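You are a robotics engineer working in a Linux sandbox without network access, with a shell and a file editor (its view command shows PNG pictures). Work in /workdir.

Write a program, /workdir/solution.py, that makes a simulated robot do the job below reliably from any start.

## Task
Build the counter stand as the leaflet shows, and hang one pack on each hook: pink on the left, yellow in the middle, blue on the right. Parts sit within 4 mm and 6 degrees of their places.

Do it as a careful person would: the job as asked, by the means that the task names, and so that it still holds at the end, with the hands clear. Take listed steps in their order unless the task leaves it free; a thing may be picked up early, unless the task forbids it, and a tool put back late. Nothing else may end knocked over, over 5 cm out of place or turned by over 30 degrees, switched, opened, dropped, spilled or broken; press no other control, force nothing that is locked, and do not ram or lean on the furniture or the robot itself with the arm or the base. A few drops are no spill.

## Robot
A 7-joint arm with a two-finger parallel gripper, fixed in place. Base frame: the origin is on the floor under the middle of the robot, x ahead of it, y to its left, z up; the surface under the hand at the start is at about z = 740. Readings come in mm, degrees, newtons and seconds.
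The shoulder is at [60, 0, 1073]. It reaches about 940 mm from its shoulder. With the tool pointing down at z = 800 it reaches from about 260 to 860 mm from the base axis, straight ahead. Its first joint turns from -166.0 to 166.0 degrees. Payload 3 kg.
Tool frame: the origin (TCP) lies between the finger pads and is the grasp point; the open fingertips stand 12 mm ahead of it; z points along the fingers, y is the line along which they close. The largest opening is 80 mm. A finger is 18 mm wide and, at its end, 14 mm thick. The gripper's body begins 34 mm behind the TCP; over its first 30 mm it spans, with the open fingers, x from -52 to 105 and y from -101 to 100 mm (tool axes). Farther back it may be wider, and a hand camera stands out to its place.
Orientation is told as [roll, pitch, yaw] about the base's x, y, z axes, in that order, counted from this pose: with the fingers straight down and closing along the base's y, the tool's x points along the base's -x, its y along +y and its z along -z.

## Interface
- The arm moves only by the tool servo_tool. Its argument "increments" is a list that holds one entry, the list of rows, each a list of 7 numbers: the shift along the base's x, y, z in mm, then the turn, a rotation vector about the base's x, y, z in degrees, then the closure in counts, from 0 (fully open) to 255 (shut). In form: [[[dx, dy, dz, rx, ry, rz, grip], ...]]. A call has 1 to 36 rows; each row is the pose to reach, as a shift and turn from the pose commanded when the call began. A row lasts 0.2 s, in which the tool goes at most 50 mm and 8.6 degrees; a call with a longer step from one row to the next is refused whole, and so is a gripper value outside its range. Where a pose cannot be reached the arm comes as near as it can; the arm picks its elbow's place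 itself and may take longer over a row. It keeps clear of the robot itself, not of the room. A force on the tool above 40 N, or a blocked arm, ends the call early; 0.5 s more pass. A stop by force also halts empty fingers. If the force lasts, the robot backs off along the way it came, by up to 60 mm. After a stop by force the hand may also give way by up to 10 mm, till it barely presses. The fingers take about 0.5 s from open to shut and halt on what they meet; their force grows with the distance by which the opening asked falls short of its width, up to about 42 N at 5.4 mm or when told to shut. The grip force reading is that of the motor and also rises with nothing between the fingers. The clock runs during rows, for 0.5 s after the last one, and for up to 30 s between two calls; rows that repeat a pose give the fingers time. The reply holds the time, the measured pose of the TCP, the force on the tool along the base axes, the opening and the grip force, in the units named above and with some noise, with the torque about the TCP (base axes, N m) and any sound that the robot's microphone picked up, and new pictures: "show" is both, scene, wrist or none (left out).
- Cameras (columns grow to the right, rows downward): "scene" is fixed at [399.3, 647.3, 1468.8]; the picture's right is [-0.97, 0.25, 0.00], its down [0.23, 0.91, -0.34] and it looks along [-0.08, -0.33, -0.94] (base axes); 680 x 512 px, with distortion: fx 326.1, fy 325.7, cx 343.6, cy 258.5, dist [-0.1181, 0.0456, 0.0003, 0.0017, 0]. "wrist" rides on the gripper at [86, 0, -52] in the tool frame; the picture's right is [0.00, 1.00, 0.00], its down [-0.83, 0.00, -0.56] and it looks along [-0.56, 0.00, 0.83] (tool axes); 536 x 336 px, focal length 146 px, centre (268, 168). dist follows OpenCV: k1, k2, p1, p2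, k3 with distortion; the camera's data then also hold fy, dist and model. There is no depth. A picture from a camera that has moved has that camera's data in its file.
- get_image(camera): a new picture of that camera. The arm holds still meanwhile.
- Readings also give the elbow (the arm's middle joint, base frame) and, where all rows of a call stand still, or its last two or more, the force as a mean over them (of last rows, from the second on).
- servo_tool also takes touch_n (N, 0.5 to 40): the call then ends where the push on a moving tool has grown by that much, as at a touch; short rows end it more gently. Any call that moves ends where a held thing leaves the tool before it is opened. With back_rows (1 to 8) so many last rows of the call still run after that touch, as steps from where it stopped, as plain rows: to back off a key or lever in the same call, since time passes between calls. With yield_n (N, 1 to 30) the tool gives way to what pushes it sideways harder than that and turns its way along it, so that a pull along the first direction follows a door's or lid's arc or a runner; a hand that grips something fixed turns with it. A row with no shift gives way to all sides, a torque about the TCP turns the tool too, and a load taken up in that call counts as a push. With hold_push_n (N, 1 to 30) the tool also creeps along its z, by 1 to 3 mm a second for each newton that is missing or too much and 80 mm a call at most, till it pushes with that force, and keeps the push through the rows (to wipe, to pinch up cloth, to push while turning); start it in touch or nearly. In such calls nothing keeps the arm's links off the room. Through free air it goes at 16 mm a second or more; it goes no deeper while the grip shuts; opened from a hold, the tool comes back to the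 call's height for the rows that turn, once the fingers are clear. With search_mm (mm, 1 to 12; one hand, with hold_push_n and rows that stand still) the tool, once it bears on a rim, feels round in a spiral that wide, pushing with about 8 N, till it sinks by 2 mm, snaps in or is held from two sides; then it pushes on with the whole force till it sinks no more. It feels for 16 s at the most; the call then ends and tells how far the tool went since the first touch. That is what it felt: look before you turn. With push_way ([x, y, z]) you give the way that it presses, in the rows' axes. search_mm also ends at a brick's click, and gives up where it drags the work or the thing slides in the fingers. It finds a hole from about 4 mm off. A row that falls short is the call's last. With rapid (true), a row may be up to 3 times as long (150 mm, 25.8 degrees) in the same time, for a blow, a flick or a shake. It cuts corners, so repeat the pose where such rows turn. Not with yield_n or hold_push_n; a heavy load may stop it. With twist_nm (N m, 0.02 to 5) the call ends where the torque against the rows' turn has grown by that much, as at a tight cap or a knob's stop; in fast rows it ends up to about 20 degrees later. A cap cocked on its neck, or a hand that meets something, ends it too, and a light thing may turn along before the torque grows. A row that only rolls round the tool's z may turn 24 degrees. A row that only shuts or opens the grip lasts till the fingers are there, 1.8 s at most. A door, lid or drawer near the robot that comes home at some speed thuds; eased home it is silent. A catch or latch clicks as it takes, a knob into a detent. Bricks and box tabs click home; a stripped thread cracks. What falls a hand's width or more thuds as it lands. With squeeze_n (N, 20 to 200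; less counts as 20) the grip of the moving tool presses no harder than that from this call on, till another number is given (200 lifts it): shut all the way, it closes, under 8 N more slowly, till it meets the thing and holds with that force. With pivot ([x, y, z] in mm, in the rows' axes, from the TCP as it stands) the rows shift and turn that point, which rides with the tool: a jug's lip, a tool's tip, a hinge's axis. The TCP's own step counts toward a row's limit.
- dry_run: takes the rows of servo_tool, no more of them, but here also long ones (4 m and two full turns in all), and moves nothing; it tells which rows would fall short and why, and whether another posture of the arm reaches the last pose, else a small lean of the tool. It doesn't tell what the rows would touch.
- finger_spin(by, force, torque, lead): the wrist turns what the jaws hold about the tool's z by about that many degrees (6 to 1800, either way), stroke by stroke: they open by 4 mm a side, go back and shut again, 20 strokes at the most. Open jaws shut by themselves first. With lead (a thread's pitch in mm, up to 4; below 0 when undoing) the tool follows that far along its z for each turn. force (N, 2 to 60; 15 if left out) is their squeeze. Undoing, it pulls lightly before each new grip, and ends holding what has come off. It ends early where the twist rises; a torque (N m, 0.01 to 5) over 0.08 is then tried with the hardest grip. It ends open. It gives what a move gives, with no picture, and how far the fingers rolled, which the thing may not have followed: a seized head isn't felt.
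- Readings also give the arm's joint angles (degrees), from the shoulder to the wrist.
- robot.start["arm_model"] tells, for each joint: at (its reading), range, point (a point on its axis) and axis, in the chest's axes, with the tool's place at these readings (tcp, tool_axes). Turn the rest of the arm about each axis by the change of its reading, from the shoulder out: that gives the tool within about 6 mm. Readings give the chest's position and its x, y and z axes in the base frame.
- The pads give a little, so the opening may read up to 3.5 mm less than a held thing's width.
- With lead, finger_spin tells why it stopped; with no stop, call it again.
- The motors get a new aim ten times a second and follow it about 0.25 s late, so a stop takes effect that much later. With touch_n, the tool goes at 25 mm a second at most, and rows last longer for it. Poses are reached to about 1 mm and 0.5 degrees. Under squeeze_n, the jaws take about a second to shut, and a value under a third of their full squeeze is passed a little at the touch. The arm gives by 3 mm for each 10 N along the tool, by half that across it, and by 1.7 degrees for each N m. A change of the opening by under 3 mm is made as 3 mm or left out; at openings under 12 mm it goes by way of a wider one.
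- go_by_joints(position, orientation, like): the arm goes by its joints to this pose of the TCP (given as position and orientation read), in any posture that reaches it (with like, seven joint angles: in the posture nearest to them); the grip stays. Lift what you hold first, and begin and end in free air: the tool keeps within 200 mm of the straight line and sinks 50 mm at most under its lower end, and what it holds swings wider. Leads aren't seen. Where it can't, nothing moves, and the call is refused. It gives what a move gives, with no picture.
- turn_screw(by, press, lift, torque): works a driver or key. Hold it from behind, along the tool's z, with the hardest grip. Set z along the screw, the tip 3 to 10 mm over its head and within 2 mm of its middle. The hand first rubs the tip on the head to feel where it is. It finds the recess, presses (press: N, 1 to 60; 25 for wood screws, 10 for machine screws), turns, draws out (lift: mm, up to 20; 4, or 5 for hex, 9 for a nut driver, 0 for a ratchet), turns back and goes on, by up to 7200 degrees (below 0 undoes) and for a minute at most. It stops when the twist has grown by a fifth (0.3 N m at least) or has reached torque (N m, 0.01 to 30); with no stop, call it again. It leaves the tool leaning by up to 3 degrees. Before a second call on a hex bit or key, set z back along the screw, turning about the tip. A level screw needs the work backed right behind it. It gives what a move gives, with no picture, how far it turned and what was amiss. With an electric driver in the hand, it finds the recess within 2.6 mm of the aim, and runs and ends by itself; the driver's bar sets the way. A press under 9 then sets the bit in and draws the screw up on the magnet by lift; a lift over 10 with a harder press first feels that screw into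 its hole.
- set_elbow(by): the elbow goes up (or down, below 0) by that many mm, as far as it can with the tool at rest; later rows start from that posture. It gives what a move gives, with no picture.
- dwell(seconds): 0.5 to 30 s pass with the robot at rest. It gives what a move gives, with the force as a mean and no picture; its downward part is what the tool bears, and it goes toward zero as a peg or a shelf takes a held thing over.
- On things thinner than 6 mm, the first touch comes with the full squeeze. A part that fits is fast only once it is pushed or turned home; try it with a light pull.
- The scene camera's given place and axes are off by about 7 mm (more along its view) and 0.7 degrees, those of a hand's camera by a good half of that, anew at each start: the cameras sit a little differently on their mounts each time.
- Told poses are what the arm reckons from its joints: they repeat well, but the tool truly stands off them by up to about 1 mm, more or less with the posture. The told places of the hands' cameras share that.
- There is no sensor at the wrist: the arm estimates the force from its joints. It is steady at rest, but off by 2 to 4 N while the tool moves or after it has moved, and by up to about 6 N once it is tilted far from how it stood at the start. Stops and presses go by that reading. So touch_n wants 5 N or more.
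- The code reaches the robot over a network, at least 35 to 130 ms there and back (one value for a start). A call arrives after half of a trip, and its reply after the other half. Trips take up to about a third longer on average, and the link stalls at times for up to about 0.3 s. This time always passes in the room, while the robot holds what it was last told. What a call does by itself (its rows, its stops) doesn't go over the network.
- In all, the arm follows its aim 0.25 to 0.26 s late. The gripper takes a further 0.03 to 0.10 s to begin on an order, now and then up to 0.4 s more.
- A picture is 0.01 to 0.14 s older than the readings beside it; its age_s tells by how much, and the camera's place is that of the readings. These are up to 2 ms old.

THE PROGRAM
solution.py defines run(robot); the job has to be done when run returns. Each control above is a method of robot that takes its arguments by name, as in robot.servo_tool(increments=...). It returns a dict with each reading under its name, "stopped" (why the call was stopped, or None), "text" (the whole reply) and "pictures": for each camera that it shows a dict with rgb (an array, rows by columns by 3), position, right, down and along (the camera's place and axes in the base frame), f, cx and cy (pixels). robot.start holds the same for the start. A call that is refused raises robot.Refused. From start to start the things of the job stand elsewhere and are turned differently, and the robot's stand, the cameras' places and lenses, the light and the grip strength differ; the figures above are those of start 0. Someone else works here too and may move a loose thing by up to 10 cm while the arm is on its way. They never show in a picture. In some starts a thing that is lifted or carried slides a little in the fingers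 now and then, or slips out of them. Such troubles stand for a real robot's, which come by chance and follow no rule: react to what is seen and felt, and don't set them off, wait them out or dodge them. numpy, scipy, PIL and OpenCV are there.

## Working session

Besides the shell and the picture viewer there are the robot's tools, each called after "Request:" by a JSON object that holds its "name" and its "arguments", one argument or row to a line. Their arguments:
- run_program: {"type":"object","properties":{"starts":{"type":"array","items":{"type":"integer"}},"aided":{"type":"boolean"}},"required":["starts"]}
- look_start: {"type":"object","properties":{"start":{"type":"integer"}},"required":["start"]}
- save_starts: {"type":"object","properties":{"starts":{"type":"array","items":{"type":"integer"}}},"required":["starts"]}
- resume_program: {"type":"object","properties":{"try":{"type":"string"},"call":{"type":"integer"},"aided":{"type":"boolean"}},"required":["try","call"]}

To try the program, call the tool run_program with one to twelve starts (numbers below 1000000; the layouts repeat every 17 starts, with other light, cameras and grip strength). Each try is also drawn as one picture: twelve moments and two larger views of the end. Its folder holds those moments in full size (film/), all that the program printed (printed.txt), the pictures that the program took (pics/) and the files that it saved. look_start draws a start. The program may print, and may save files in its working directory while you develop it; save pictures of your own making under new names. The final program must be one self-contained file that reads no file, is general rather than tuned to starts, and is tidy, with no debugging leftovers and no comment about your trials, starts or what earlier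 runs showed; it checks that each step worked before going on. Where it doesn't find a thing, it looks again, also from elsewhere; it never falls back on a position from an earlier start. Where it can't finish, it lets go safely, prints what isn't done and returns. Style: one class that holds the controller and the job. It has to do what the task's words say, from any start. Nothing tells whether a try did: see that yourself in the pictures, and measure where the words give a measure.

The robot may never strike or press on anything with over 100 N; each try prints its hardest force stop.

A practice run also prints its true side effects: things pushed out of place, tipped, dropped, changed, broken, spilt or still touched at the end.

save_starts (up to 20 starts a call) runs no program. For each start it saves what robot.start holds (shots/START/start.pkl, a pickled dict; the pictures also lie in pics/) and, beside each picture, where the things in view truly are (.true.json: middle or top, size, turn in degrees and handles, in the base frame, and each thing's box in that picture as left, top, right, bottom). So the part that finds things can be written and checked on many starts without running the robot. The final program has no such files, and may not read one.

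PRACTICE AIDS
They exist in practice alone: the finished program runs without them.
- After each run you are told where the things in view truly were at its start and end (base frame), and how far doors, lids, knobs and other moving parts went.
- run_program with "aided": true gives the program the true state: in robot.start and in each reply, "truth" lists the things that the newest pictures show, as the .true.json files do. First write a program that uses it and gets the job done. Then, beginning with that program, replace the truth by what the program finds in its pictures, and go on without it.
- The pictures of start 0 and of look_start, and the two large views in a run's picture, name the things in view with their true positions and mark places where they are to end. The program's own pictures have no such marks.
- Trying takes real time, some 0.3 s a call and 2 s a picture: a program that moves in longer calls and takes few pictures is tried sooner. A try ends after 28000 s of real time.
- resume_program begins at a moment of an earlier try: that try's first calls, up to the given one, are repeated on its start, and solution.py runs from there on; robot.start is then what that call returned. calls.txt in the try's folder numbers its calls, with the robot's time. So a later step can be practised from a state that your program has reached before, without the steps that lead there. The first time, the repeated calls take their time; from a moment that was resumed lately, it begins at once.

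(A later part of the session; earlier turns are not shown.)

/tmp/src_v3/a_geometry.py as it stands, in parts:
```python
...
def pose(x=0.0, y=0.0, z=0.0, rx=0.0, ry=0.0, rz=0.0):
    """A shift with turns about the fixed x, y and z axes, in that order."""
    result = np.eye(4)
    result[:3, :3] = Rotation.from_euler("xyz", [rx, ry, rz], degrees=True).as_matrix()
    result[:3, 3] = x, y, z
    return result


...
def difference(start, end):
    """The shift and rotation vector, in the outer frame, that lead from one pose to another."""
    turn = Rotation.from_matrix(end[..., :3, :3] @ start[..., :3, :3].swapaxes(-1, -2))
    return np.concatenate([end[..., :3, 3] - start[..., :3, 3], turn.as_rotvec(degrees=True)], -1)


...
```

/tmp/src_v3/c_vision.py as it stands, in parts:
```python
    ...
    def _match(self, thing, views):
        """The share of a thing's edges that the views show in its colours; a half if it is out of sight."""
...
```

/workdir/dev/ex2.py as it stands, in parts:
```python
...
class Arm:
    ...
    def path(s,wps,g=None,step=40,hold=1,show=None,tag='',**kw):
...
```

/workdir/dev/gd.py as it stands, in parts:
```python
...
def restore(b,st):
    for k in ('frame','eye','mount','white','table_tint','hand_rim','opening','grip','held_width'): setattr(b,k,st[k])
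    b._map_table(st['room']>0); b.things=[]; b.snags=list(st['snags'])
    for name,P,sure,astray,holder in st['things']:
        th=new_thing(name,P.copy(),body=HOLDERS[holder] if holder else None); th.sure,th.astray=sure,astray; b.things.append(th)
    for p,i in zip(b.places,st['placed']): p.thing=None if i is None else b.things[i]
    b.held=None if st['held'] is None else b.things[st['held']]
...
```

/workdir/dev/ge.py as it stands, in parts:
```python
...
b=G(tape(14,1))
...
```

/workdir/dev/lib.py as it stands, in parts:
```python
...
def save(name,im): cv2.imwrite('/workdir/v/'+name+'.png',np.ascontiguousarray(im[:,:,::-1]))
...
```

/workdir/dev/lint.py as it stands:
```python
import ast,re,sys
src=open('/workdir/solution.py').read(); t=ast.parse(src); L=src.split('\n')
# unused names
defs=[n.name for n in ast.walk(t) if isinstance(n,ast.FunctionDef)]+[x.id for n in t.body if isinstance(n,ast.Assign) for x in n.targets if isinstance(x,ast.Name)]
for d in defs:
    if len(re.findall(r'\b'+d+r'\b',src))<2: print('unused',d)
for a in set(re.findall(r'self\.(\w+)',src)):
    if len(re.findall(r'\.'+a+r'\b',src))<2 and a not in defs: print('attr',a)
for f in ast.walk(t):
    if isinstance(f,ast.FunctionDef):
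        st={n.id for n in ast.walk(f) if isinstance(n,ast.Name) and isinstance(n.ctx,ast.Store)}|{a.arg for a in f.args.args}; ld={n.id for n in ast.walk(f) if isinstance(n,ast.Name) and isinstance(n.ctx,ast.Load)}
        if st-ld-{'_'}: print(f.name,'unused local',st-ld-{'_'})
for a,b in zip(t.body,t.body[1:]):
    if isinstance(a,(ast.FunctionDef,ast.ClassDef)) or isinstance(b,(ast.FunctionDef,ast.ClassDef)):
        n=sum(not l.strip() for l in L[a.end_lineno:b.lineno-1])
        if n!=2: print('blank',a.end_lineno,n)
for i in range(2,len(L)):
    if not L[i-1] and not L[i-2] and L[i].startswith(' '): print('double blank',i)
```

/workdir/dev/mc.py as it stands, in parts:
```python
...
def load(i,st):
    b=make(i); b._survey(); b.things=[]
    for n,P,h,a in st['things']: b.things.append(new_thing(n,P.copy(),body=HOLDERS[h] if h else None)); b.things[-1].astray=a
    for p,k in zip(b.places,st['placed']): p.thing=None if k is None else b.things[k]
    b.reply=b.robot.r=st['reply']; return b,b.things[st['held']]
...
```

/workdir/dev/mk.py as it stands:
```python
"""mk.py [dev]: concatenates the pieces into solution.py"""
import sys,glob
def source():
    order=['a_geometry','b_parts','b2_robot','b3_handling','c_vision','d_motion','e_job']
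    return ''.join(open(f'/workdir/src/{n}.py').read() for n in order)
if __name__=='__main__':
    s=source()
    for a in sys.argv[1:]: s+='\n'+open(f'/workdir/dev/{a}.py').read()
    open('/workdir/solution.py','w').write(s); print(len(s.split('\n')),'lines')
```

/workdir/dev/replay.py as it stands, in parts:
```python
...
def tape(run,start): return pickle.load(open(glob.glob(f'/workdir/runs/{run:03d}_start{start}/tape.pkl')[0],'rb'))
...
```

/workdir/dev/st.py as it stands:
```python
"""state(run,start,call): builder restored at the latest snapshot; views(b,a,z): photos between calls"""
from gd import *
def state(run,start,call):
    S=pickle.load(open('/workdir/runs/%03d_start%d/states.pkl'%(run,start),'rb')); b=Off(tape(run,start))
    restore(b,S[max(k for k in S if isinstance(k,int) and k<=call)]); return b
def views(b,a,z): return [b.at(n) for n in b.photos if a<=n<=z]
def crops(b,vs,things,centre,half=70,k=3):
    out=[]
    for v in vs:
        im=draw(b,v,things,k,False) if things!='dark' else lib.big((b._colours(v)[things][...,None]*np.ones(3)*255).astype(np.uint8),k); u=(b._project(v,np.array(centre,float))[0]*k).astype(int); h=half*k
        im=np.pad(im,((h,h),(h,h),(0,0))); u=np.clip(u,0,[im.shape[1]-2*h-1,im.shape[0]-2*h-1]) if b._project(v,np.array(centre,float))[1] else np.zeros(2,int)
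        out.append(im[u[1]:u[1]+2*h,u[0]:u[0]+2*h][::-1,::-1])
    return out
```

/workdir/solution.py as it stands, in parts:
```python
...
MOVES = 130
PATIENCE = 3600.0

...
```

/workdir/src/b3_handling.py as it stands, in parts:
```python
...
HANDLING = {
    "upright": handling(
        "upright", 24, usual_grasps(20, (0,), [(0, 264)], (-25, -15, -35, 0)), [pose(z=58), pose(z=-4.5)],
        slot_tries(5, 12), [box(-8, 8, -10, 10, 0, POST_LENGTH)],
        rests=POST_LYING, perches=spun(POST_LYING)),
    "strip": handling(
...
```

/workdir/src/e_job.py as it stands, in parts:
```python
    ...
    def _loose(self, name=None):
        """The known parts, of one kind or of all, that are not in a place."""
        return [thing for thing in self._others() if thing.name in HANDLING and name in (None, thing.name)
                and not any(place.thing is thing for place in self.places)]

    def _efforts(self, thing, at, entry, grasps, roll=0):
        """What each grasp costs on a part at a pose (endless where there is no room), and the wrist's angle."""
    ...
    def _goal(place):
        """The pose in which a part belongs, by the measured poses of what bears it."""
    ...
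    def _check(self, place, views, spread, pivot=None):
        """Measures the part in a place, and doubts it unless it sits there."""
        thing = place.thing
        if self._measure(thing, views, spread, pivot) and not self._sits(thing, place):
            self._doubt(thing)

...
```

```bash
cd /workdir; cat > /tmp/t5.py <<'E'
import sys; sys.path.insert(0,'/workdir/dev')
from st import *
import glob,os
OLD=[pose(-25, 3, 29), pose(-4, 3, 23, rz=-1.5), pose(-4, -1.5, 23, rz=-1.5), pose(0.3, -1.5, 23), pose(0.3, 0, 19), pose(z=-4)]
runs=sorted(glob.glob('/workdir/runs/03[0-3]_start*'))[int(sys.argv[1])::2]
for r in runs:
    run,start=map(int,re.findall(r'\d+',os.path.basename(r)))
    S=pickle.load(open(r+'/states.pkl','rb')); b=Off(tape(run,start)); ks=sorted(k for k in S if isinstance(k,int)); out=[]
    for i in (3,10):
        k=[k for k in ks if S[k]['placed'][i] is None and None not in S[k]['placed'][:i]]
        if k:
            restore(b,S[k[-1]]); b.at(max(n for n in b.photos if n<k[-1])); bar=b._loose('bar')
            if bar:
                e=[b._efforts(bar[0],b._goal(b.places[i]),en[:-1],HANDLING['bar'].usual)[0] for en in (OLD,HANDLING['bar'].entry)]
                out.append('able %d/%d min %.1f/%.1f'%(np.isfinite(e[0]).sum(),np.isfinite(e[1]).sum(),e[0].min(),e[1].min()))
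    for i,nxt in ((3,10),(10,17)):
        k=[k for k in ks if S[k]['placed'][nxt] is None and None not in S[k]['placed'][:nxt]]
        if k:
            restore(b,S[k[0]]); vs=[b.at(n) for n in [n for n in b.photos if n<k[0]][-2:]]; p=b.places[i]; t=p.thing; t.pose=b._goal(p)
            b._check(p,vs,(2,2,1,.5,2,1)); out.append('%s m %.2f %s'%('ok' if p.thing else 'ALARM',b._match(t,vs),difference(b._goal(p),t.pose)))
    print(run,start,*out,sep=' | ',flush=True)
E
(timeout 60 python3 /tmp/t5.py 0 > /tmp/o0.txt 2>&1 &  timeout 60 python3 /tmp/t5.py 1 > /tmp/o1.txt 2>&1; wait); cat /tmp/o0.txt /tmp/o1.txt
```

```text
30 | 290 | able 44/44 min 0.0/0.0 | able 64/64 min 0.0/0.0 | ok m 0.94 [ 0.8  0.3  0.6  0.2 -5.   0. ] | ok m 0.92 [ 0.2 -0.8  0.7 -0.1 -3.8 -0. ]
30 | 294 | able 44/44 min 0.0/0.0 | able 64/64 min 0.0/0.0 | ok m 0.96 [ 0.7  0.1  0.8 -0.1 -4.6 -0.1] | ok m 0.93 [ 0.2  0.4  0.7 -0.  -3.8 -0. ]
30 | 297 | able 44/44 min 0.0/0.0 | able 64/64 min 0.0/0.0 | ok m 0.92 [ 1.3 -0.6  0.5 -0.1 -6.4 -0.1] | ok m 0.90 [ 0.8 -0.7  0.4 -0.1 -3.7  0. ]
30 | 303 | able 44/44 min 0.0/0.0 | able 45/45 min 0.0/0.0 | ok m 0.91 [ 1.1 -0.3  0.5  0.1 -5.8 -0. ] | ok m 0.87 [ 0.6 -0.4  0.4 -0.  -4.5 -0. ]
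31 | 308 | able 43/43 min 0.0/0.0 | able 64/64 min 0.0/0.0 | ok m 0.94 [ 0.7 -0.1  0.8 -0.  -4.9 -0. ] | ok m 0.91 [ 0.6 -0.6  0.6 -0.1 -4.  -0.1]
31 | 313 | able 46/46 min 0.0/0.0 | able 64/64 min 0.0/0.0 | ok m 0.89 [ 1.1 -0.6  0.3  0.1 -5.6  0. ] | ok m 0.87 [ 1.  -0.5  0.2  0.  -3.7 -0. ]
31 | 316 | able 46/46 min 0.0/0.0 | able 64/64 min 0.0/0.0 | ok m 0.93 [ 1.  -0.1  0.6 -0.  -5.6  0. ] | ok m 0.88 [ 0.4 -0.3  0.7  0.  -4.1 -0. ]
31 | 319 | able 46/46 min 0.0/0.0 | able 64/64 min 0.0/0.0 | ok m 0.92 [ 0.7  0.6  0.7 -0.1 -4.6 -0. ] | ok m 0.90 [ 0.1 -0.3  0.9  0.  -3.7 -0. ]
32 | 323 | able 46/46 min 0.0/0.0 | able 64/64 min 0.0/0.0 | ok m 0.93 [ 0.6  0.8  0.9 -0.3 -4.5  0. ] | ok m 0.89 [ 0.2  0.7  0.9 -0.1 -3.7  0.1]
32 | 328 | able 44/44 min 0.0/0.0 | able 64/64 min 0.0/0.0 | ok m 0.93 [ 0.9 -0.4  0.3 -0.  -4.6 -0. ] | ok m 0.90 [ 1.  -0.   0.3  0.  -4.2  0. ]
32 | 334 | able 46/46 min 0.0/0.0 | able 64/64 min 0.0/0.0 | ok m 0.90 [ 1.  -0.4  0.8  0.1 -4.9  0. ] | ok m 0.89 [ 0.5  0.4  0.7  0.1 -4.  -0. ]
32 | 338 | able 46/46 min 0.0/0.0 | able 64/64 min 0.0/0.0 | ok m 0.92 [ 1.3  0.2  0.7  0.1 -5.3  0.3] | ok m 0.89 [ 0.9  0.6  0.3 -0.1 -3.8 -0. ]
33 | 339 | able 46/46 min 0.0/0.0 | able 64/64 min 0.0/0.0 | ok m 0.92 [ 0.4  0.7  0.7 -0.1 -3.9 -0. ] | ok m 0.91 [-0.1  0.2  0.9  0.  -3.8 -0. ]
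33 | 373 | able 46/46 min 0.0/0.0 | able 64/64 min 0.0/0.0 | ok m 0.89 [ 1.4  0.3  0.7 -0.1 -6.5 -0. ] | ok m 0.86 [ 0.4  0.5  0.8 -0.1 -4.6  0. ]
33 | 401 | able 46/46 min 0.0/0.0 | able 64/64 min 0.0/0.0 | ok m 0.92 [ 0.8 -0.6  0.8  0.1 -5.2 -0.1] | ok m 0.93 [ 0.7 -0.1  0.7 -0.  -4.2 -0. ]
30 | 292 | able 45/45 min 0.0/0.0 | able 64/64 min 0.0/0.0 | ok m 0.91 [ 0.9  0.3  0.8 -0.1 -5.2 -0.1] | ok m 0.93 [ 0.7  0.1  0.7 -0.  -3.9 -0. ]
30 | 295 | able 46/46 min 0.0/0.0 | able 64/64 min 0.0/0.0 | ok m 0.93 [ 0.9  0.8  0.7  0.1 -5.4  0. ] | ok m 0.83 [ 0.6  0.3  0.4  0.1 -3.8  0.1]
30 | 300 | able 46/46 min 0.0/0.0 | able 64/64 min 0.0/0.0 | ok m 0.93 [ 0.7 -0.6  0.9 -0.1 -4.9 -0.1] | ok m 0.90 [ 0.   0.2  0.7  0.  -3.3 -0. ]
30 | 305 | able 46/46 min 0.0/0.0 | able 64/64 min 0.0/0.0 | ok m 0.93 [ 0.4 -0.7  0.6  0.  -4.2  0.1] | ok m 0.85 [ 0.9 -0.2  0.4  0.  -3.8  0.1]
31 | 310 | able 46/46 min 0.0/0.0 | able 64/64 min 0.0/0.0 | ok m 0.87 [ 1.2 -0.5  0.4  0.  -6.4 -0.1] | ok m 0.82 [ 1.   0.   0.1  0.1 -4.7  0.1]
31 | 315 | able 46/46 min 0.0/0.0 | able 60/60 min 0.0/0.0 | ok m 0.90 [ 1.4  0.5  0.9  0.  -7.2  0.1] | ok m 0.86 [ 0.7 -0.7  0.7 -0.  -5.1 -0. ]
31 | 318 | able 46/46 min 0.0/0.0 | able 64/64 min 0.0/0.0 | ok m 0.92 [ 1.2  0.2  0.8 -0.  -6.1 -0. ] | ok m 0.85 [ 1.2 -1.   0.3  0.  -4.6  0. ]
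31 | 320 | able 44/44 min 0.0/0.0 | able 64/64 min 0.0/0.0 | ok m 0.93 [ 0.9  1.   0.8 -0.1 -4.9 -0.1] | ok m 0.93 [ 0.   0.2  0.8 -0.  -3.8 -0. ]
32 | 325 | able 43/43 min 0.0/0.0 | able 64/64 min 0.0/0.0 | ok m 0.92 [ 0.8  0.8  1.1  0.  -5.2 -0.1] | ok m 0.92 [ 0.4 -0.7  0.7 -0.1 -3.8 -0.1]
32 | 329 | able 46/46 min 0.0/0.0 | able 64/64 min 0.0/0.0 | ok m 0.88 [ 1.2  0.7  0.6 -0.1 -7.  -0.2] | ok m 0.81 [ 1.1 -0.8  0.1  0.1 -5.7  0.2]
32 | 335 | able 46/46 min 0.0/0.0 | able 64/64 min 0.0/0.0 | ok m 0.90 [ 1.6 -0.8  0.6  0.1 -6.1  0.2] | ok m 0.85 [ 0.9 -1.   0.4 -0.1 -4.5 -0. ]
32 | 339 | able 46/46 min 0.0/0.0 | able 64/64 min 0.0/0.0 | ok m 0.93 [ 0.7 -0.7  0.9  0.1 -4.5  0. ] | ok m 0.94 [ 0.2  0.   0.7  0.  -3.6  0. ]
33 | 356 | able 46/46 min 0.0/0.0 | able 64/64 min 0.0/0.0 | ok m 0.89 [ 1.5 -0.1  0.2 -0.1 -7.  -0.1] | ok m 0.82 [ 0.8 -0.   0.2 -0.1 -4.9 -0.1]
33 | 400 | able 46/46 min 0.0/0.0 | able 61/61 min 0.0/0.0 | ok m 0.93 [ 1.  -0.1  0.6  0.  -6.   0.1] | ok m 0.90 [ 0.8 -0.5  0.6 -0.1 -4.5  0. ]
33 | 402 | able 46/46 min 0.0/0.0 | able 64/64 min 0.0/0.0 | ok m 0.93 [ 0.9  0.1  0.6 -0.  -4.9  0. ] | ok m 0.88 [ 0.6  1.1  0.6 -0.1 -4.3 -0.1]
```

```bash
cd /workdir; sed -i 's/^PATIENCE = 3600.0/PATIENCE = 2400.0/' src/*.py; cd dev; python3 mk.py; python3 lint.py; cd ..; python3 -c "import solution"; cp solution.py dev/clean_v4.py; diff dev/clean_v3.py solution.py; awk 'length>120' solution.py | wc -l
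```

```text
2055 lines
unused run
unused __init__
526c526
<         [pose(-25, 3, 29), pose(-4, 3, 23, rz=-1.5), pose(-4, -1.5, 23, rz=-1.5), pose(0.3, -1.5, 23), pose(0.3, 0, 19),
---
>         [pose(-25, 3, 35), pose(-4, 3, 32, rz=-1.5), pose(-4, -1.5, 32, rz=-1.5), pose(0.3, -1.5, 32), pose(0.3, 0, 28),
553a554,558
> # Ways in which a bar may have slid and tipped in the fingers, and in which it may hang from one cradle.
> SAGS = np.array([pose(x=x, z=z, ry=pitch) for x, z, pitch in lattice((-1, 0, 1), range(-2, 7), range(-5, 6))])
> SLANTS = [pose(y=s * POST_Y, rx=s * angle) @ pose(y=s * (overhang - POST_Y))
>           for s, angle, overhang in lattice(SIDES, range(3, 24, 2), (0, 6, 12))]
> 
599c604
< PATIENCE = 3600.0
---
> PATIENCE = 2400.0
1446c1451,1452
<         likely = [thing.origin, *(self._goal(place) for place in self._open() if place.name == thing.name)]
---
>         goals = [self._goal(place) for place in self._open() if place.name == thing.name]
>         likely = [thing.origin, *goals, *(goal @ slant for goal in goals for slant in SLANTS if thing.name == "bar")]
1809a1816,1830
>         if thing.name == "bar":
>             self._fit_sag(thing, view)
> 
>     def _fit_sag(self, bar, view):
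>         """Corrects the held bar's pose by its notches, since even a slight tilt takes its ends far off."""
>         tool, along, merits = self.tool, bar.pose[:3, 1], []
>         usual = self._agreement(bar, view, along)
>         starts = tool @ SAGS @ self.grip
>         for bar.pose in starts:
>             merits.append(self._agreement(bar, view, along))
>         bar.pose = starts[np.argmax(merits)]
>         self._fit(bar, [view], tool, (1, 0.3, 0.7, 0.3, 0.7, 0.3), (1.5, 1.5))
>         if self._agreement(bar, view, along) > 1.4 * usual:
>             self.grip = inv(tool) @ bar.pose
>         bar.pose = tool @ self.grip
1877c1898
<         """Lets go of the held part in a place, and checks how it sits."""
---
>         """Lets go of the held part in a place, and checks how it sits; a bar's slant shows only from the front."""
1881c1902,1906
<         self._check(place, [self._photo()], (2, 2, 1, 0.5, 2, 1))
---
>         close_view, spread = self._photo(), (2, 2, 1, 0.5, 2, 1)
>         if place.name == "bar":
>             self._check(place, self._look_from(POST_VIEWS), spread)
>         if place.thing:
>             self._check(place, [close_view], spread)
0
```

Request:
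{"name": "run_program", "arguments": {
  "starts": [1018,1019,1020,1021,1022,1023,1024,1025,1026,1027,1028]
}}

```text
start 1018: the program ran to its end; ended at 1937 s after 788 calls; force stops 0; side effects: none; picture: runs/039_start1018/film.png
truly, at the start (base frame, mm): stand upright middle [813.0, 247.0, 890.0], turned -45.0 degrees; stand upright middle [870.0, 191.0, 890.0], turned -45.0 degrees; notched bar middle [376.0, 496.0, 759.0], turned 45.0 degrees; display hook middle [728.0, 197.0, 781.0], turned -45.0 degrees; hair clip pack middle [687.0, 22.0, 794.0], turned -45.0 degrees; display hook middle [756.0, 169.0, 781.0], turned -45.0 degrees; hair band pack middle [744.0, -34.0, 794.0], turned -45.0 degrees; display hook middle [784.0, 141.0, 781.0], turned -45.0 degrees; hair pin pack middle [631.0, 79.0, 794.0], turned -45.0 degrees; notched bar middle [194.0, 689.0, 751.0], turned 57.0 degrees; display hook middle [813.0, 112.0, 781.0], turned -45.0 degrees; hair clip pack middle [785.0, 7.0, 794.0], turned -45.0 degrees; display hook middle [841.0, 84.0, 781.0], turned -45.0 degrees; hair band pack middle [672.0, 120.0, 794.0], turned -45.0 degrees; display hook middle [869.0, 56.0, 781.0], turned -45.0 degrees; hair pin pack middle [728.0, 63.0, 794.0], turned -45.0 degrees
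truly, at the end (base frame, mm): stand upright middle [490.0, 476.0, 896.0], turned -45.0 degrees; stand upright middle [688.0, 278.0, 896.0], turned -45.0 degrees; notched bar middle [585.0, 373.0, 858.0], turned -45.0 degrees; display hook middle [504.0, 413.0, 984.0], turned -45.0 degrees; hair clip pack middle [498.0, 410.0, 930.0], turned -45.0 degrees; display hook middle [505.0, 414.0, 862.0], turned -45.0 degrees; hair band pack middle [561.0, 348.0, 930.0], turned -45.0 degrees; display hook middle [626.0, 293.0, 862.0], turned -45.0 degrees; hair pin pack middle [620.0, 288.0, 930.0], turned -46.0 degrees; notched bar middle [584.0, 372.0, 980.0], turned -45.0 degrees; display hook middle [566.0, 353.0, 862.0], turned -45.0 degrees; hair clip pack middle [501.0, 411.0, 808.0], turned -45.0 degrees; display hook middle [625.0, 293.0, 984.0], turned -45.0 degrees; hair band pack middle [570.0, 351.0, 809.0], turned -52.0 degrees; display hook middle [564.0, 353.0, 984.0], turned -45.0 degrees; hair pin pack middle [621.0, 288.0, 808.0], turned -48.0 degrees
The stand is built and the packs hang on their hooks.

start 1019: the program ran to its end; ended at 903 s after 394 calls; force stops 0; side effects: none; picture: runs/039_start1019/film.png
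truly, at the start (base frame, mm): stand upright middle [742.0, 247.0, 890.0], turned -45.0 degrees; stand upright middle [799.0, 191.0, 890.0], turned -45.0 degrees; notched bar middle [381.0, 526.0, 751.0], turned 48.0 degrees; display hook middle [657.0, 197.0, 781.0], turned -45.0 degrees; hair clip pack middle [617.0, 23.0, 794.0], turned -45.0 degrees; display hook middle [685.0, 169.0, 781.0], turned -45.0 degrees; hair band pack middle [673.0, -34.0, 794.0], turned -45.0 degrees; display hook middle [714.0, 141.0, 781.0], turned -45.0 degrees; hair pin pack middle [560.0, 79.0, 794.0], turned -45.0 degrees; notched bar middle [279.0, 517.0, 759.0], turned 46.0 degrees; display hook middle [742.0, 112.0, 781.0], turned -45.0 degrees; hair clip pack middle [714.0, 7.0, 794.0], turned -45.0 degrees; display hook middle [770.0, 84.0, 781.0], turned -45.0 degrees; hair band pack middle [601.0, 120.0, 794.0], turned -45.0 degrees; display hook middle [798.0, 56.0, 781.0], turned -45.0 degrees; hair pin pack middle [658.0, 63.0, 794.0], turned -45.0 degrees
truly, at the end (base frame, mm): stand upright middle [419.0, 476.0, 896.0], turned -45.0 degrees; stand upright middle [617.0, 278.0, 896.0], turned -45.0 degrees; notched bar middle [515.0, 372.0, 858.0], turned 135.0 degrees; display hook middle [494.0, 352.0, 984.0], turned -45.0 degrees; hair clip pack middle [430.0, 409.0, 930.0], turned -45.0 degrees; display hook middle [496.0, 353.0, 862.0], turned -45.0 degrees; hair band pack middle [490.0, 349.0, 930.0], turned -45.0 degrees; display hook middle [556.0, 293.0, 862.0], turned -45.0 degrees; hair pin pack middle [551.0, 289.0, 930.0], turned -45.0 degrees; notched bar middle [513.0, 372.0, 980.0], turned -45.0 degrees; display hook middle [435.0, 413.0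, 862.0], turned -45.0 degrees; hair clip pack middle [430.0, 409.0, 808.0], turned -45.0 degrees; display hook middle [433.0, 413.0, 984.0], turned -45.0 degrees; hair band pack middle [492.0, 349.0, 808.0], turned -44.0 degrees; display hook middle [554.0, 292.0, 984.0], turned -45.0 degrees; hair pin pack middle [551.0, 288.0, 808.0], turned -45.0 degrees
The stand is built and the packs hang on their hooks.

start 1020: the program ran to its end; ended at 940 s after 434 calls; force stops 0; side effects: none; picture: runs/039_start1020/film.png
truly, at the start (base frame, mm): stand upright middle [707.0, 283.0, 890.0], turned -45.0 degrees; stand upright middle [763.0, 226.0, 890.0], turned -45.0 degrees; notched bar middle [269.0, 531.0, 759.0], turned 45.0 degrees; display hook middle [622.0, 233.0, 781.0], turned -45.0 degrees; hair clip pack middle [581.0, 58.0, 794.0], turned -45.0 degrees; display hook middle [650.0, 204.0, 781.0], turned -45.0 degrees; hair band pack middle [638.0, 1.0, 794.0], turned -45.0 degrees; display hook middle [678.0, 176.0, 781.0], turned -45.0 degrees; hair pin pack middle [525.0, 115.0, 794.0], turned -45.0 degrees; notched bar middle [234.0, 566.0, 759.0], turned 45.0 degrees; display hook middle [706.0, 148.0, 781.0], turned -45.0 degrees; hair clip pack middle [679.0, 42.0, 794.0], turned -45.0 degrees; display hook middle [735.0, 120.0, 781.0], turned -45.0 degrees; hair band pack middle [566.0, 156.0, 794.0], turned -45.0 degrees; display hook middle [763.0, 91.0, 781.0], turned -45.0 degrees; hair pin pack middle [622.0, 99.0, 794.0], turned -45.0 degrees
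truly, at the end (base frame, mm): stand upright middle [384.0, 511.0, 896.0], turned -45.0 degrees; stand upright middle [582.0, 313.0, 896.0], turned -45.0 degrees; notched bar middle [479.0, 408.0, 858.0], turned -45.0 degrees; display hook middle [459.0, 387.0, 984.0], turned -45.0 degrees; hair clip pack middle [395.0, 443.0, 930.0], turned -45.0 degrees; display hook middle [460.0, 389.0, 862.0], turned -45.0 degrees; hair band pack middle [455.0, 383.0, 930.0], turned -45.0 degrees; display hook middle [520.0, 329.0, 862.0], turned -45.0 degrees; hair pin pack middle [516.0, 324.0, 808.0], turned -45.0 degrees; notched bar middle [478.0, 406.0, 980.0], turned -45.0 degrees; display hook middle [399.0, 449.0, 862.0], turned -45.0 degrees; hair clip pack middle [395.0, 445.0, 808.0], turned -46.0 degrees; display hook middle [399.0, 448.0, 984.0], turned -45.0 degrees; hair band pack middle [457.0, 384.0, 808.0], turned -46.0 degrees; display hook middle [519.0, 327.0, 984.0], turned -45.0 degrees; hair pin pack middle [516.0, 323.0, 930.0], turned -45.0 degrees
The stand is built and the packs hang on their hooks.

start 1021: the program ran to its end; ended at 733 s after 335 calls; force stops 0; side effects: none; picture: runs/039_start1021/film.png
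truly, at the start (base frame, mm): stand upright middle [672.0, 247.0, 890.0], turned -45.0 degrees; stand upright middle [728.0, 191.0, 890.0], turned -45.0 degrees; notched bar middle [234.0, 496.0, 759.0], turned 45.0 degrees; display hook middle [586.0, 197.0, 781.0], turned -45.0 degrees; hair clip pack middle [546.0, 23.0, 794.0], turned -45.0 degrees; display hook middle [615.0, 169.0, 781.0], turned -45.0 degrees; hair band pack middle [602.0, -34.0, 794.0], turned -45.0 degrees; display hook middle [643.0, 141.0, 781.0], turned -45.0 degrees; hair pin pack middle [489.0, 79.0, 794.0], turned -45.0 degrees; notched bar middle [199.0, 531.0, 759.0], turned 45.0 degrees; display hook middle [671.0, 112.0, 781.0], turned -45.0 degrees; hair clip pack middle [643.0, 7.0, 794.0], turned -45.0 degrees; display hook middle [699.0, 84.0, 781.0], turned -45.0 degrees; hair band pack middle [530.0, 120.0, 794.0], turned -45.0 degrees; display hook middle [728.0, 56.0, 781.0], turned -45.0 degrees; hair pin pack middle [587.0, 64.0, 794.0], turned -45.0 degrees
truly, at the end (base frame, mm): stand upright middle [349.0, 476.0, 896.0], turned -45.0 degrees; stand upright middle [547.0, 278.0, 896.0], turned -45.0 degrees; notched bar middle [444.0, 373.0, 858.0], turned -45.0 degrees; display hook middle [423.0, 352.0, 984.0], turned -45.0 degrees; hair clip pack middle [360.0, 409.0, 930.0], turned -45.0 degrees; display hook middle [424.0, 353.0, 862.0], turned -45.0 degrees; hair band pack middle [420.0, 349.0, 930.0], turned -45.0 degrees; display hook middle [485.0, 293.0, 862.0], turned -45.0 degrees; hair pin pack middle [480.0, 289.0, 930.0], turned -45.0 degrees; notched bar middle [443.0, 371.0, 980.0], turned -45.0 degrees; display hook middle [364.0, 413.0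, 862.0], turned -45.0 degrees; hair clip pack middle [359.0, 409.0, 808.0], turned -45.0 degrees; display hook middle [363.0, 412.0, 984.0], turned -45.0 degrees; hair band pack middle [419.0, 349.0, 808.0], turned -46.0 degrees; display hook middle [483.0, 292.0, 984.0], turned -45.0 degrees; hair pin pack middle [481.0, 289.0, 808.0], turned -45.0 degrees
The stand is built and the packs hang on their hooks.

start 1022: the program ran to its end; ended at 845 s after 387 calls; force stops 0; side effects: none; picture: runs/039_start1022/film.png
truly, at the start (base frame, mm): stand upright middle [600.0, -300.0, 890.0], turned -90.0 degrees; stand upright middle [600.0, -380.0, 890.0], turned -90.0 degrees; notched bar middle [328.0, -39.0, 751.0], turned -81.0 degrees; display hook middle [504.0, -275.0, 781.0], turned -90.0 degrees; hair clip pack middle [352.0, -370.0, 794.0], turned -90.0 degrees; display hook middle [504.0, -315.0, 781.0], turned -90.0 degrees; hair band pack middle [352.0, -450.0, 794.0], turned -90.0 degrees; display hook middle [504.0, -355.0, 781.0], turned -90.0 degrees; hair pin pack middle [352.0, -290.0, 794.0], turned -90.0 degrees; notched bar middle [476.0, 455.0, 751.0], turned 153.0 degrees; display hook middle [504.0, -395.0, 781.0], turned -90.0 degrees; hair clip pack middle [410.0, -450.0, 794.0], turned -90.0 degrees; display hook middle [504.0, -435.0, 781.0], turned -90.0 degrees; hair band pack middle [410.0, -290.0, 794.0], turned -90.0 degrees; display hook middle [504.0, -475.0, 781.0], turned -90.0 degrees; hair pin pack middle [410.0, -370.0, 794.0], turned -90.0 degrees
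truly, at the end (base frame, mm): stand upright middle [533.0, 90.0, 896.0], turned -90.0 degrees; stand upright middle [533.0, -190.0, 896.0], turned -90.0 degrees; notched bar middle [526.0, -50.0, 980.0], turned -90.0 degrees; display hook middle [498.0, -50.0, 984.0], turned -90.0 degrees; hair clip pack middle [493.0, 34.0, 930.0], turned -90.0 degrees; display hook middle [500.0, -50.0, 862.0], turned -90.0 degrees; hair band pack middle [491.0, -49.0, 930.0], turned -90.0 degrees; display hook middle [500.0, -135.0, 862.0], turned -90.0 degrees; hair pin pack middle [494.0, -137.0, 930.0], turned -90.0 degrees; notched bar middle [527.0, -50.0, 858.0], turned 90.0 degrees; display hook middle [500.0, 35.0, 862.0], turned -90.0 degrees; hair clip pack middle [496.0, 36.0, 808.0], turned -90.0 degrees; display hook middle [498.0, 34.0, 984.0], turned -90.0 degrees; hair band pack middle [494.0, -50.0, 808.0], turned -90.0 degrees; display hook middle [498.0, -136.0, 984.0], turned -90.0 degrees; hair pin pack middle [494.0, -135.0, 808.0], turned -90.0 degrees
The stand is built and the packs hang on their hooks.

start 1023: the program ran to its end; ended at 753 s after 334 calls; force stops 0; side effects: none; picture: runs/039_start1023/film.png
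truly, at the start (base frame, mm): stand upright middle [650.0, -300.0, 890.0], turned -90.0 degrees; stand upright middle [650.0, -380.0, 890.0], turned -90.0 degrees; notched bar middle [516.0, 185.0, 759.0], turned 0.0 degrees; display hook middle [554.0, -275.0, 781.0], turned -90.0 degrees; hair clip pack middle [402.0, -370.0, 794.0], turned -90.0 degrees; display hook middle [554.0, -315.0, 781.0], turned -90.0 degrees; hair band pack middle [402.0, -450.0, 794.0], turned -90.0 degrees; display hook middle [554.0, -355.0, 781.0], turned -90.0 degrees; hair pin pack middle [402.0, -290.0, 794.0], turned -90.0 degrees; notched bar middle [516.0, 235.0, 759.0], turned 0.0 degrees; display hook middle [554.0, -395.0, 781.0], turned -90.0 degrees; hair clip pack middle [460.0, -450.0, 794.0], turned -90.0 degrees; display hook middle [554.0, -435.0, 781.0], turned -90.0 degrees; hair band pack middle [460.0, -290.0, 794.0], turned -90.0 degrees; display hook middle [554.0, -475.0, 781.0], turned -90.0 degrees; hair pin pack middle [460.0, -370.0, 794.0], turned -90.0 degrees
truly, at the end (base frame, mm): stand upright middle [583.0, 90.0, 896.0], turned -90.0 degrees; stand upright middle [583.0, -190.0, 896.0], turned -90.0 degrees; notched bar middle [577.0, -50.0, 858.0], turned -90.0 degrees; display hook middle [548.0, -50.0, 984.0], turned -90.0 degrees; hair clip pack middle [543.0, 35.0, 930.0], turned -90.0 degrees; display hook middle [550.0, -50.0, 862.0], turned -90.0 degrees; hair band pack middle [543.0, -50.0, 930.0], turned -90.0 degrees; display hook middle [550.0, -134.0, 862.0], turned -90.0 degrees; hair pin pack middle [544.0, -135.0, 930.0], turned -90.0 degrees; notched bar middle [576.0, -50.0, 980.0], turned -90.0 degrees; display hook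 middle [550.0, 35.0, 862.0], turned -90.0 degrees; hair clip pack middle [544.0, 36.0, 808.0], turned -90.0 degrees; display hook middle [548.0, 35.0, 984.0], turned -90.0 degrees; hair band pack middle [546.0, -49.0, 808.0], turned -90.0 degrees; display hook middle [548.0, -135.0, 984.0], turned -90.0 degrees; hair pin pack middle [544.0, -136.0, 808.0], turned -90.0 degrees
The stand is built and the packs hang on their hooks.

start 1024: the program ran to its end; ended at 1204 s after 537 calls; force stops 0; side effects: none; picture: runs/039_start1024/film.png
truly, at the start (base frame, mm): stand upright middle [650.0, -400.0, 890.0], turned -90.0 degrees; stand upright middle [650.0, -480.0, 890.0], turned -90.0 degrees; notched bar middle [516.0, 85.0, 759.0], turned 0.0 degrees; display hook middle [554.0, -375.0, 781.0], turned -90.0 degrees; hair clip pack middle [402.0, -470.0, 794.0], turned -90.0 degrees; display hook middle [554.0, -415.0, 781.0], turned -90.0 degrees; hair band pack middle [402.0, -550.0, 794.0], turned -90.0 degrees; display hook middle [554.0, -455.0, 781.0], turned -90.0 degrees; hair pin pack middle [402.0, -390.0, 794.0], turned -90.0 degrees; notched bar middle [516.0, 135.0, 759.0], turned 0.0 degrees; display hook middle [554.0, -495.0, 781.0], turned -90.0 degrees; hair clip pack middle [460.0, -550.0, 794.0], turned -90.0 degrees; display hook middle [554.0, -535.0, 781.0], turned -90.0 degrees; hair band pack middle [460.0, -390.0, 794.0], turned -90.0 degrees; display hook middle [554.0, -575.0, 781.0], turned -90.0 degrees; hair pin pack middle [460.0, -470.0, 794.0], turned -90.0 degrees
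truly, at the end (base frame, mm): stand upright middle [583.0, -10.0, 896.0], turned -90.0 degrees; stand upright middle [583.0, -290.0, 896.0], turned -90.0 degrees; notched bar middle [577.0, -149.0, 858.0], turned -90.0 degrees; display hook middle [548.0, -151.0, 984.0], turned -90.0 degrees; hair clip pack middle [542.0, -65.0, 930.0], turned -90.0 degrees; display hook middle [548.0, -65.0, 984.0], turned -90.0 degrees; hair band pack middle [543.0, -151.0, 930.0], turned -90.0 degrees; display hook middle [550.0, -234.0, 862.0], turned -90.0 degrees; hair pin pack middle [543.0, -236.0, 930.0], turned -90.0 degrees; notched bar middle [576.0, -150.0, 980.0], turned -90.0 degrees; display hook middle [550.0, -64.0, 862.0], turned -90.0 degrees; hair clip pack middle [543.0, -63.0, 808.0], turned -91.0 degrees; display hook middle [550.0, -150.0, 862.0], turned -90.0 degrees; hair band pack middle [545.0, -150.0, 808.0], turned -90.0 degrees; display hook middle [548.0, -235.0, 984.0], turned -90.0 degrees; hair pin pack middle [545.0, -234.0, 808.0], turned -90.0 degrees
The stand is built and the packs hang on their hooks.

start 1025: the program ran to its end; ended at 1143 s after 539 calls; force stops 0; side effects: none; picture: runs/039_start1025/film.png
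truly, at the start (base frame, mm): stand upright middle [672.0, 318.0, 890.0], turned -45.0 degrees; stand upright middle [728.0, 261.0, 890.0], turned -45.0 degrees; notched bar middle [234.0, 566.0, 759.0], turned 45.0 degrees; display hook middle [586.0, 268.0, 781.0], turned -45.0 degrees; hair clip pack middle [546.0, 93.0, 794.0], turned -45.0 degrees; display hook middle [615.0, 240.0, 781.0], turned -45.0 degrees; hair band pack middle [602.0, 37.0, 794.0], turned -45.0 degrees; display hook middle [643.0, 212.0, 781.0], turned -45.0 degrees; hair pin pack middle [489.0, 150.0, 794.0], turned -45.0 degrees; notched bar middle [199.0, 602.0, 759.0], turned 45.0 degrees; display hook middle [671.0, 183.0, 781.0], turned -45.0 degrees; hair clip pack middle [643.0, 78.0, 794.0], turned -45.0 degrees; display hook middle [699.0, 155.0, 781.0], turned -45.0 degrees; hair band pack middle [530.0, 191.0, 794.0], turned -45.0 degrees; display hook middle [728.0, 127.0, 781.0], turned -45.0 degrees; hair pin pack middle [587.0, 134.0, 794.0], turned -45.0 degrees
truly, at the end (base frame, mm): stand upright middle [349.0, 547.0, 896.0], turned -45.0 degrees; stand upright middle [547.0, 349.0, 896.0], turned -45.0 degrees; notched bar middle [444.0, 444.0, 858.0], turned -45.0 degrees; display hook middle [423.0, 423.0, 984.0], turned -45.0 degrees; hair clip pack middle [360.0, 479.0, 930.0], turned -42.0 degrees; display hook middle [425.0, 424.0, 862.0], turned -45.0 degrees; hair band pack middle [421.0, 418.0, 930.0], turned -46.0 degrees; display hook middle [485.0, 364.0, 862.0], turned -45.0 degrees; hair pin pack middle [480.0, 359.0, 930.0], turned -45.0 degrees; notched bar middle [443.0, 442.0, 980.0], turned -45.0 degrees; display hook middle [364.0,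 485.0, 862.0], turned -45.0 degrees; hair clip pack middle [359.0, 481.0, 808.0], turned -45.0 degrees; display hook middle [364.0, 482.0, 984.0], turned -45.0 degrees; hair band pack middle [420.0, 421.0, 808.0], turned -45.0 degrees; display hook middle [484.0, 362.0, 984.0], turned -45.0 degrees; hair pin pack middle [481.0, 359.0, 808.0], turned -45.0 degrees
The stand is built and the packs hang on their hooks.

start 1026: the program ran to its end; ended at 791 s after 363 calls; force stops 0; side effects: none; picture: runs/039_start1026/film.png
truly, at the start (base frame, mm): stand upright middle [742.0, 177.0, 890.0], turned -45.0 degrees; stand upright middle [799.0, 120.0, 890.0], turned -45.0 degrees; notched bar middle [292.0, 436.0, 759.0], turned 44.0 degrees; display hook middle [657.0, 127.0, 781.0], turned -45.0 degrees; hair clip pack middle [617.0, -48.0, 794.0], turned -45.0 degrees; display hook middle [685.0, 98.0, 781.0], turned -45.0 degrees; hair band pack middle [673.0, -105.0, 794.0], turned -45.0 degrees; display hook middle [714.0, 70.0, 781.0], turned -45.0 degrees; hair pin pack middle [560.0, 8.0, 794.0], turned -45.0 degrees; notched bar middle [178.0, 674.0, 751.0], turned -138.0 degrees; display hook middle [742.0, 42.0, 781.0], turned -45.0 degrees; hair clip pack middle [714.0, -64.0, 794.0], turned -45.0 degrees; display hook middle [770.0, 14.0, 781.0], turned -45.0 degrees; hair band pack middle [601.0, 50.0, 794.0], turned -45.0 degrees; display hook middle [798.0, -15.0, 781.0], turned -45.0 degrees; hair pin pack middle [658.0, -7.0, 794.0], turned -45.0 degrees
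truly, at the end (base frame, mm): stand upright middle [419.0, 405.0, 896.0], turned -45.0 degrees; stand upright middle [617.0, 207.0, 896.0], turned -45.0 degrees; notched bar middle [513.0, 301.0, 980.0], turned -45.0 degrees; display hook middle [494.0, 282.0, 984.0], turned -45.0 degrees; hair clip pack middle [429.0, 339.0, 930.0], turned -45.0 degrees; display hook middle [433.0, 342.0, 984.0], turned -45.0 degrees; hair band pack middle [490.0, 278.0, 930.0], turned -45.0 degrees; display hook middle [555.0, 223.0, 862.0], turned -45.0 degrees; hair pin pack middle [551.0, 218.0, 930.0], turned -45.0 degrees; notched bar middle [514.0, 302.0, 858.0], turned 135.0 degrees; display hook middle [435.0, 343.0, 862.0], turned -45.0 degrees; hair clip pack middle [430.0, 338.0, 808.0], turned -45.0 degrees; display hook middle [495.0, 283.0, 862.0], turned -45.0 degrees; hair band pack middle [490.0, 279.0, 808.0], turned -45.0 degrees; display hook middle [554.0, 221.0, 984.0], turned -45.0 degrees; hair pin pack middle [550.0, 219.0, 808.0], turned -45.0 degrees
The stand is built and the packs hang on their hooks.

start 1027: the program ran to its end; ended at 729 s after 327 calls; force stops 0; side effects: none; picture: runs/039_start1027/film.png
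truly, at the start (base frame, mm): stand upright middle [778.0, 282.0, 890.0], turned -45.0 degrees; stand upright middle [834.0, 226.0, 890.0], turned -45.0 degrees; notched bar middle [340.0, 531.0, 759.0], turned 45.0 degrees; display hook middle [692.0, 233.0, 781.0], turned -45.0 degrees; hair clip pack middle [652.0, 58.0, 794.0], turned -45.0 degrees; display hook middle [721.0, 204.0, 781.0], turned -45.0 degrees; hair band pack middle [709.0, 1.0, 794.0], turned -45.0 degrees; display hook middle [749.0, 176.0, 781.0], turned -45.0 degrees; hair pin pack middle [595.0, 114.0, 794.0], turned -45.0 degrees; notched bar middle [305.0, 566.0, 759.0], turned 45.0 degrees; display hook middle [777.0, 148.0, 781.0], turned -45.0 degrees; hair clip pack middle [750.0, 42.0, 794.0], turned -45.0 degrees; display hook middle [806.0, 119.0, 781.0], turned -45.0 degrees; hair band pack middle [636.0, 155.0, 794.0], turned -45.0 degrees; display hook middle [834.0, 91.0, 781.0], turned -45.0 degrees; hair pin pack middle [693.0, 99.0, 794.0], turned -45.0 degrees
truly, at the end (base frame, mm): stand upright middle [455.0, 511.0, 896.0], turned -45.0 degrees; stand upright middle [653.0, 313.0, 896.0], turned -45.0 degrees; notched bar middle [550.0, 408.0, 858.0], turned -45.0 degrees; display hook middle [530.0, 387.0, 984.0], turned -45.0 degrees; hair clip pack middle [466.0, 443.0, 930.0], turned -45.0 degrees; display hook middle [530.0, 389.0, 862.0], turned -45.0 degrees; hair band pack middle [526.0, 384.0, 930.0], turned -45.0 degrees; display hook middle [590.0, 329.0, 862.0], turned -45.0 degrees; hair pin pack middle [587.0, 323.0, 930.0], turned -45.0 degrees; notched bar middle [549.0, 406.0, 980.0], turned -45.0 degrees; display hook middle [471.0, 448.0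, 862.0], turned -45.0 degrees; hair clip pack middle [466.0, 444.0, 808.0], turned -46.0 degrees; display hook middle [469.0, 447.0, 984.0], turned -45.0 degrees; hair band pack middle [527.0, 386.0, 808.0], turned -45.0 degrees; display hook middle [590.0, 327.0, 984.0], turned -45.0 degrees; hair pin pack middle [586.0, 324.0, 808.0], turned -45.0 degrees
The stand is built and the packs hang on their hooks.

start 1028: the program ran to its end; ended at 831 s after 380 calls; force stops 0; side effects: none; picture: runs/039_start1028/film.png
truly, at the start (base frame, mm): stand upright middle [672.0, 247.0, 890.0], turned -45.0 degrees; stand upright middle [728.0, 191.0, 890.0], turned -45.0 degrees; notched bar middle [234.0, 496.0, 759.0], turned 45.0 degrees; display hook middle [586.0, 197.0, 781.0], turned -45.0 degrees; hair clip pack middle [546.0, 23.0, 794.0], turned -45.0 degrees; display hook middle [615.0, 169.0, 781.0], turned -45.0 degrees; hair band pack middle [602.0, -34.0, 794.0], turned -45.0 degrees; display hook middle [643.0, 141.0, 781.0], turned -45.0 degrees; hair pin pack middle [489.0, 79.0, 794.0], turned -45.0 degrees; notched bar middle [52.0, 669.0, 751.0], turned -137.0 degrees; display hook middle [671.0, 112.0, 781.0], turned -45.0 degrees; hair clip pack middle [643.0, 7.0, 794.0], turned -45.0 degrees; display hook middle [699.0, 84.0, 781.0], turned -45.0 degrees; hair band pack middle [530.0, 120.0, 794.0], turned -45.0 degrees; display hook middle [728.0, 56.0, 781.0], turned -45.0 degrees; hair pin pack middle [587.0, 64.0, 794.0], turned -45.0 degrees
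truly, at the end (base frame, mm): stand upright middle [349.0, 476.0, 896.0], turned -45.0 degrees; stand upright middle [547.0, 278.0, 896.0], turned -45.0 degrees; notched bar middle [444.0, 372.0, 858.0], turned -45.0 degrees; display hook middle [424.0, 352.0, 984.0], turned -45.0 degrees; hair clip pack middle [360.0, 408.0, 930.0], turned -45.0 degrees; display hook middle [425.0, 353.0, 862.0], turned -45.0 degrees; hair band pack middle [419.0, 348.0, 930.0], turned -45.0 degrees; display hook middle [485.0, 293.0, 862.0], turned -45.0 degrees; hair pin pack middle [480.0, 288.0, 930.0], turned -45.0 degrees; notched bar middle [443.0, 371.0, 980.0], turned 135.0 degrees; display hook middle [365.0, 413.0, 862.0], turned -45.0 degrees; hair clip pack middle [360.0, 410.0, 808.0], turned -44.0 degrees; display hook middle [363.0, 412.0, 984.0], turned -45.0 degrees; hair band pack middle [421.0, 351.0, 808.0], turned -45.0 degrees; display hook middle [483.0, 292.0, 984.0], turned -45.0 degrees; hair pin pack middle [480.0, 289.0, 808.0], turned -45.0 degrees
The stand is built and the packs hang on their hooks.
```

```bash
cd /workdir; md5sum solution.py dev/clean_v4.py runs/039_start1028/solution.py; python3 - <<'E'
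import numpy as np
from PIL import Image, ImageDraw
# uprights (pink side, blue side); packs: upper pink,yellow,blue, lower pink,yellow,blue
D={1018:[(490,476),(688,278),(498,410),(561,348),(620,288),(501,411),(570,351),(621,288)],
1019:[(419,476),(617,278),(430,409),(490,349),(551,289),(430,409),(492,349),(551,288)],
1020:[(384,511),(582,313),(395,443),(455,383),(516,323),(395,445),(457,384),(516,324)],
1021:[(349,476),(547,278),(360,409),(420,349),(480,289),(359,409),(419,349),(481,289)],
1022:[(533,90),(533,-190),(493,34),(491,-49),(494,-137),(496,36),(494,-50),(494,-135)],
1023:[(583,90),(583,-190),(543,35),(543,-50),(544,-135),(544,36),(546,-49),(544,-136)],
1024:[(583,-10),(583,-290),(542,-65),(543,-151),(543,-236),(543,-63),(545,-150),(545,-234)],
1025:[(349,547),(547,349),(360,479),(421,418),(480,359),(359,481),(420,421),(481,359)],
1026:[(419,405),(617,207),(429,339),(490,278),(551,218),(430,338),(490,279),(550,219)],
1027:[(455,511),(653,313),(466,443),(526,384),(587,323),(466,444),(527,386),(586,324)],
1028:[(349,476),(547,278),(360,408),(419,348),(480,288),(360,410),(421,351),(480,289)]}
R={}
for k,v in D.items():
    v=np.array(v,float); c=v[:2].mean(0); y=(v[0]-v[1])/np.linalg.norm(v[0]-v[1]); x=np.array([y[1],-y[0]])
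    R[k]=np.c_[(v[2:]-c)@x,(v[2:]-c)@y-np.tile([85,0,-85],2)]
m=np.median(np.concatenate(list(R.values())),0); print('median place',m)
for k in R: print(k,np.linalg.norm(R[k]-m,axis=1).round(1))
im=Image.new('RGB',(4*480,3*400))
for i,k in enumerate(D):
    t=Image.open(f'runs/039_start{k}/film/'+sorted(__import__('os').listdir(f'runs/039_start{k}/film'))[-1]).convert('RGB'); t=t.resize((480,int(480*t.height/t.width)))
    ImageDraw.Draw(t).text((4,4),str(k),fill=(255,255,0)); im.paste(t,((i%4)*480,(i//4)*400))
im.save('/tmp/ends.png')
import glob,os
im=Image.new('RGB',(4*480,3*301))
for i,k in enumerate(D):
    p=sorted(glob.glob(f'runs/039_start{k}/pics/*wrist.png'),key=lambda p:int(os.path.basename(p).split('_')[0]))[-3]
    t=Image.open(p).convert('RGB').rotate(180).resize((480,301)); ImageDraw.Draw(t).text((4,4),str(k),fill=(255,0,0)); im.paste(t,((i%4)*480,(i//4)*301))
im.save('/tmp/ends2.png')
E
```

```text
a06635efcd71727f5e53ca0101f68bb0  solution.py
a06635efcd71727f5e53ca0101f68bb0  dev/clean_v4.py
a06635efcd71727f5e53ca0101f68bb0  runs/039_start1028/solution.py
median place [-39.59797975   0.        ]
1018 [3.  1.  1.4 1.9 9.2 0.9]
1019 [0.1 0.  0.9 0.1 2.  1.3]
1020 [1.1 1.  1.3 0.9 2.  0.9]
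1021 [0.1 0.  0.1 0.9 1.  0.9]
1022 [1.1 2.6 2.1 2.8 0.6 0.6]
1023 [0.4 0.4 0.6 1.2 2.8 1.2]
1024 [1.4 1.1 1.1 2.  1.6 1.9]
1025 [1.1 2.2 0.9 1.3 1.  1.3]
1026 [1.3 0.  0.9 0.1 1.  1.1]
1027 [1.1 0.  1.3 0.1 2.2 0.1]
1028 [1.1 1.4 0.9 0.9 2.2 0.1]
```

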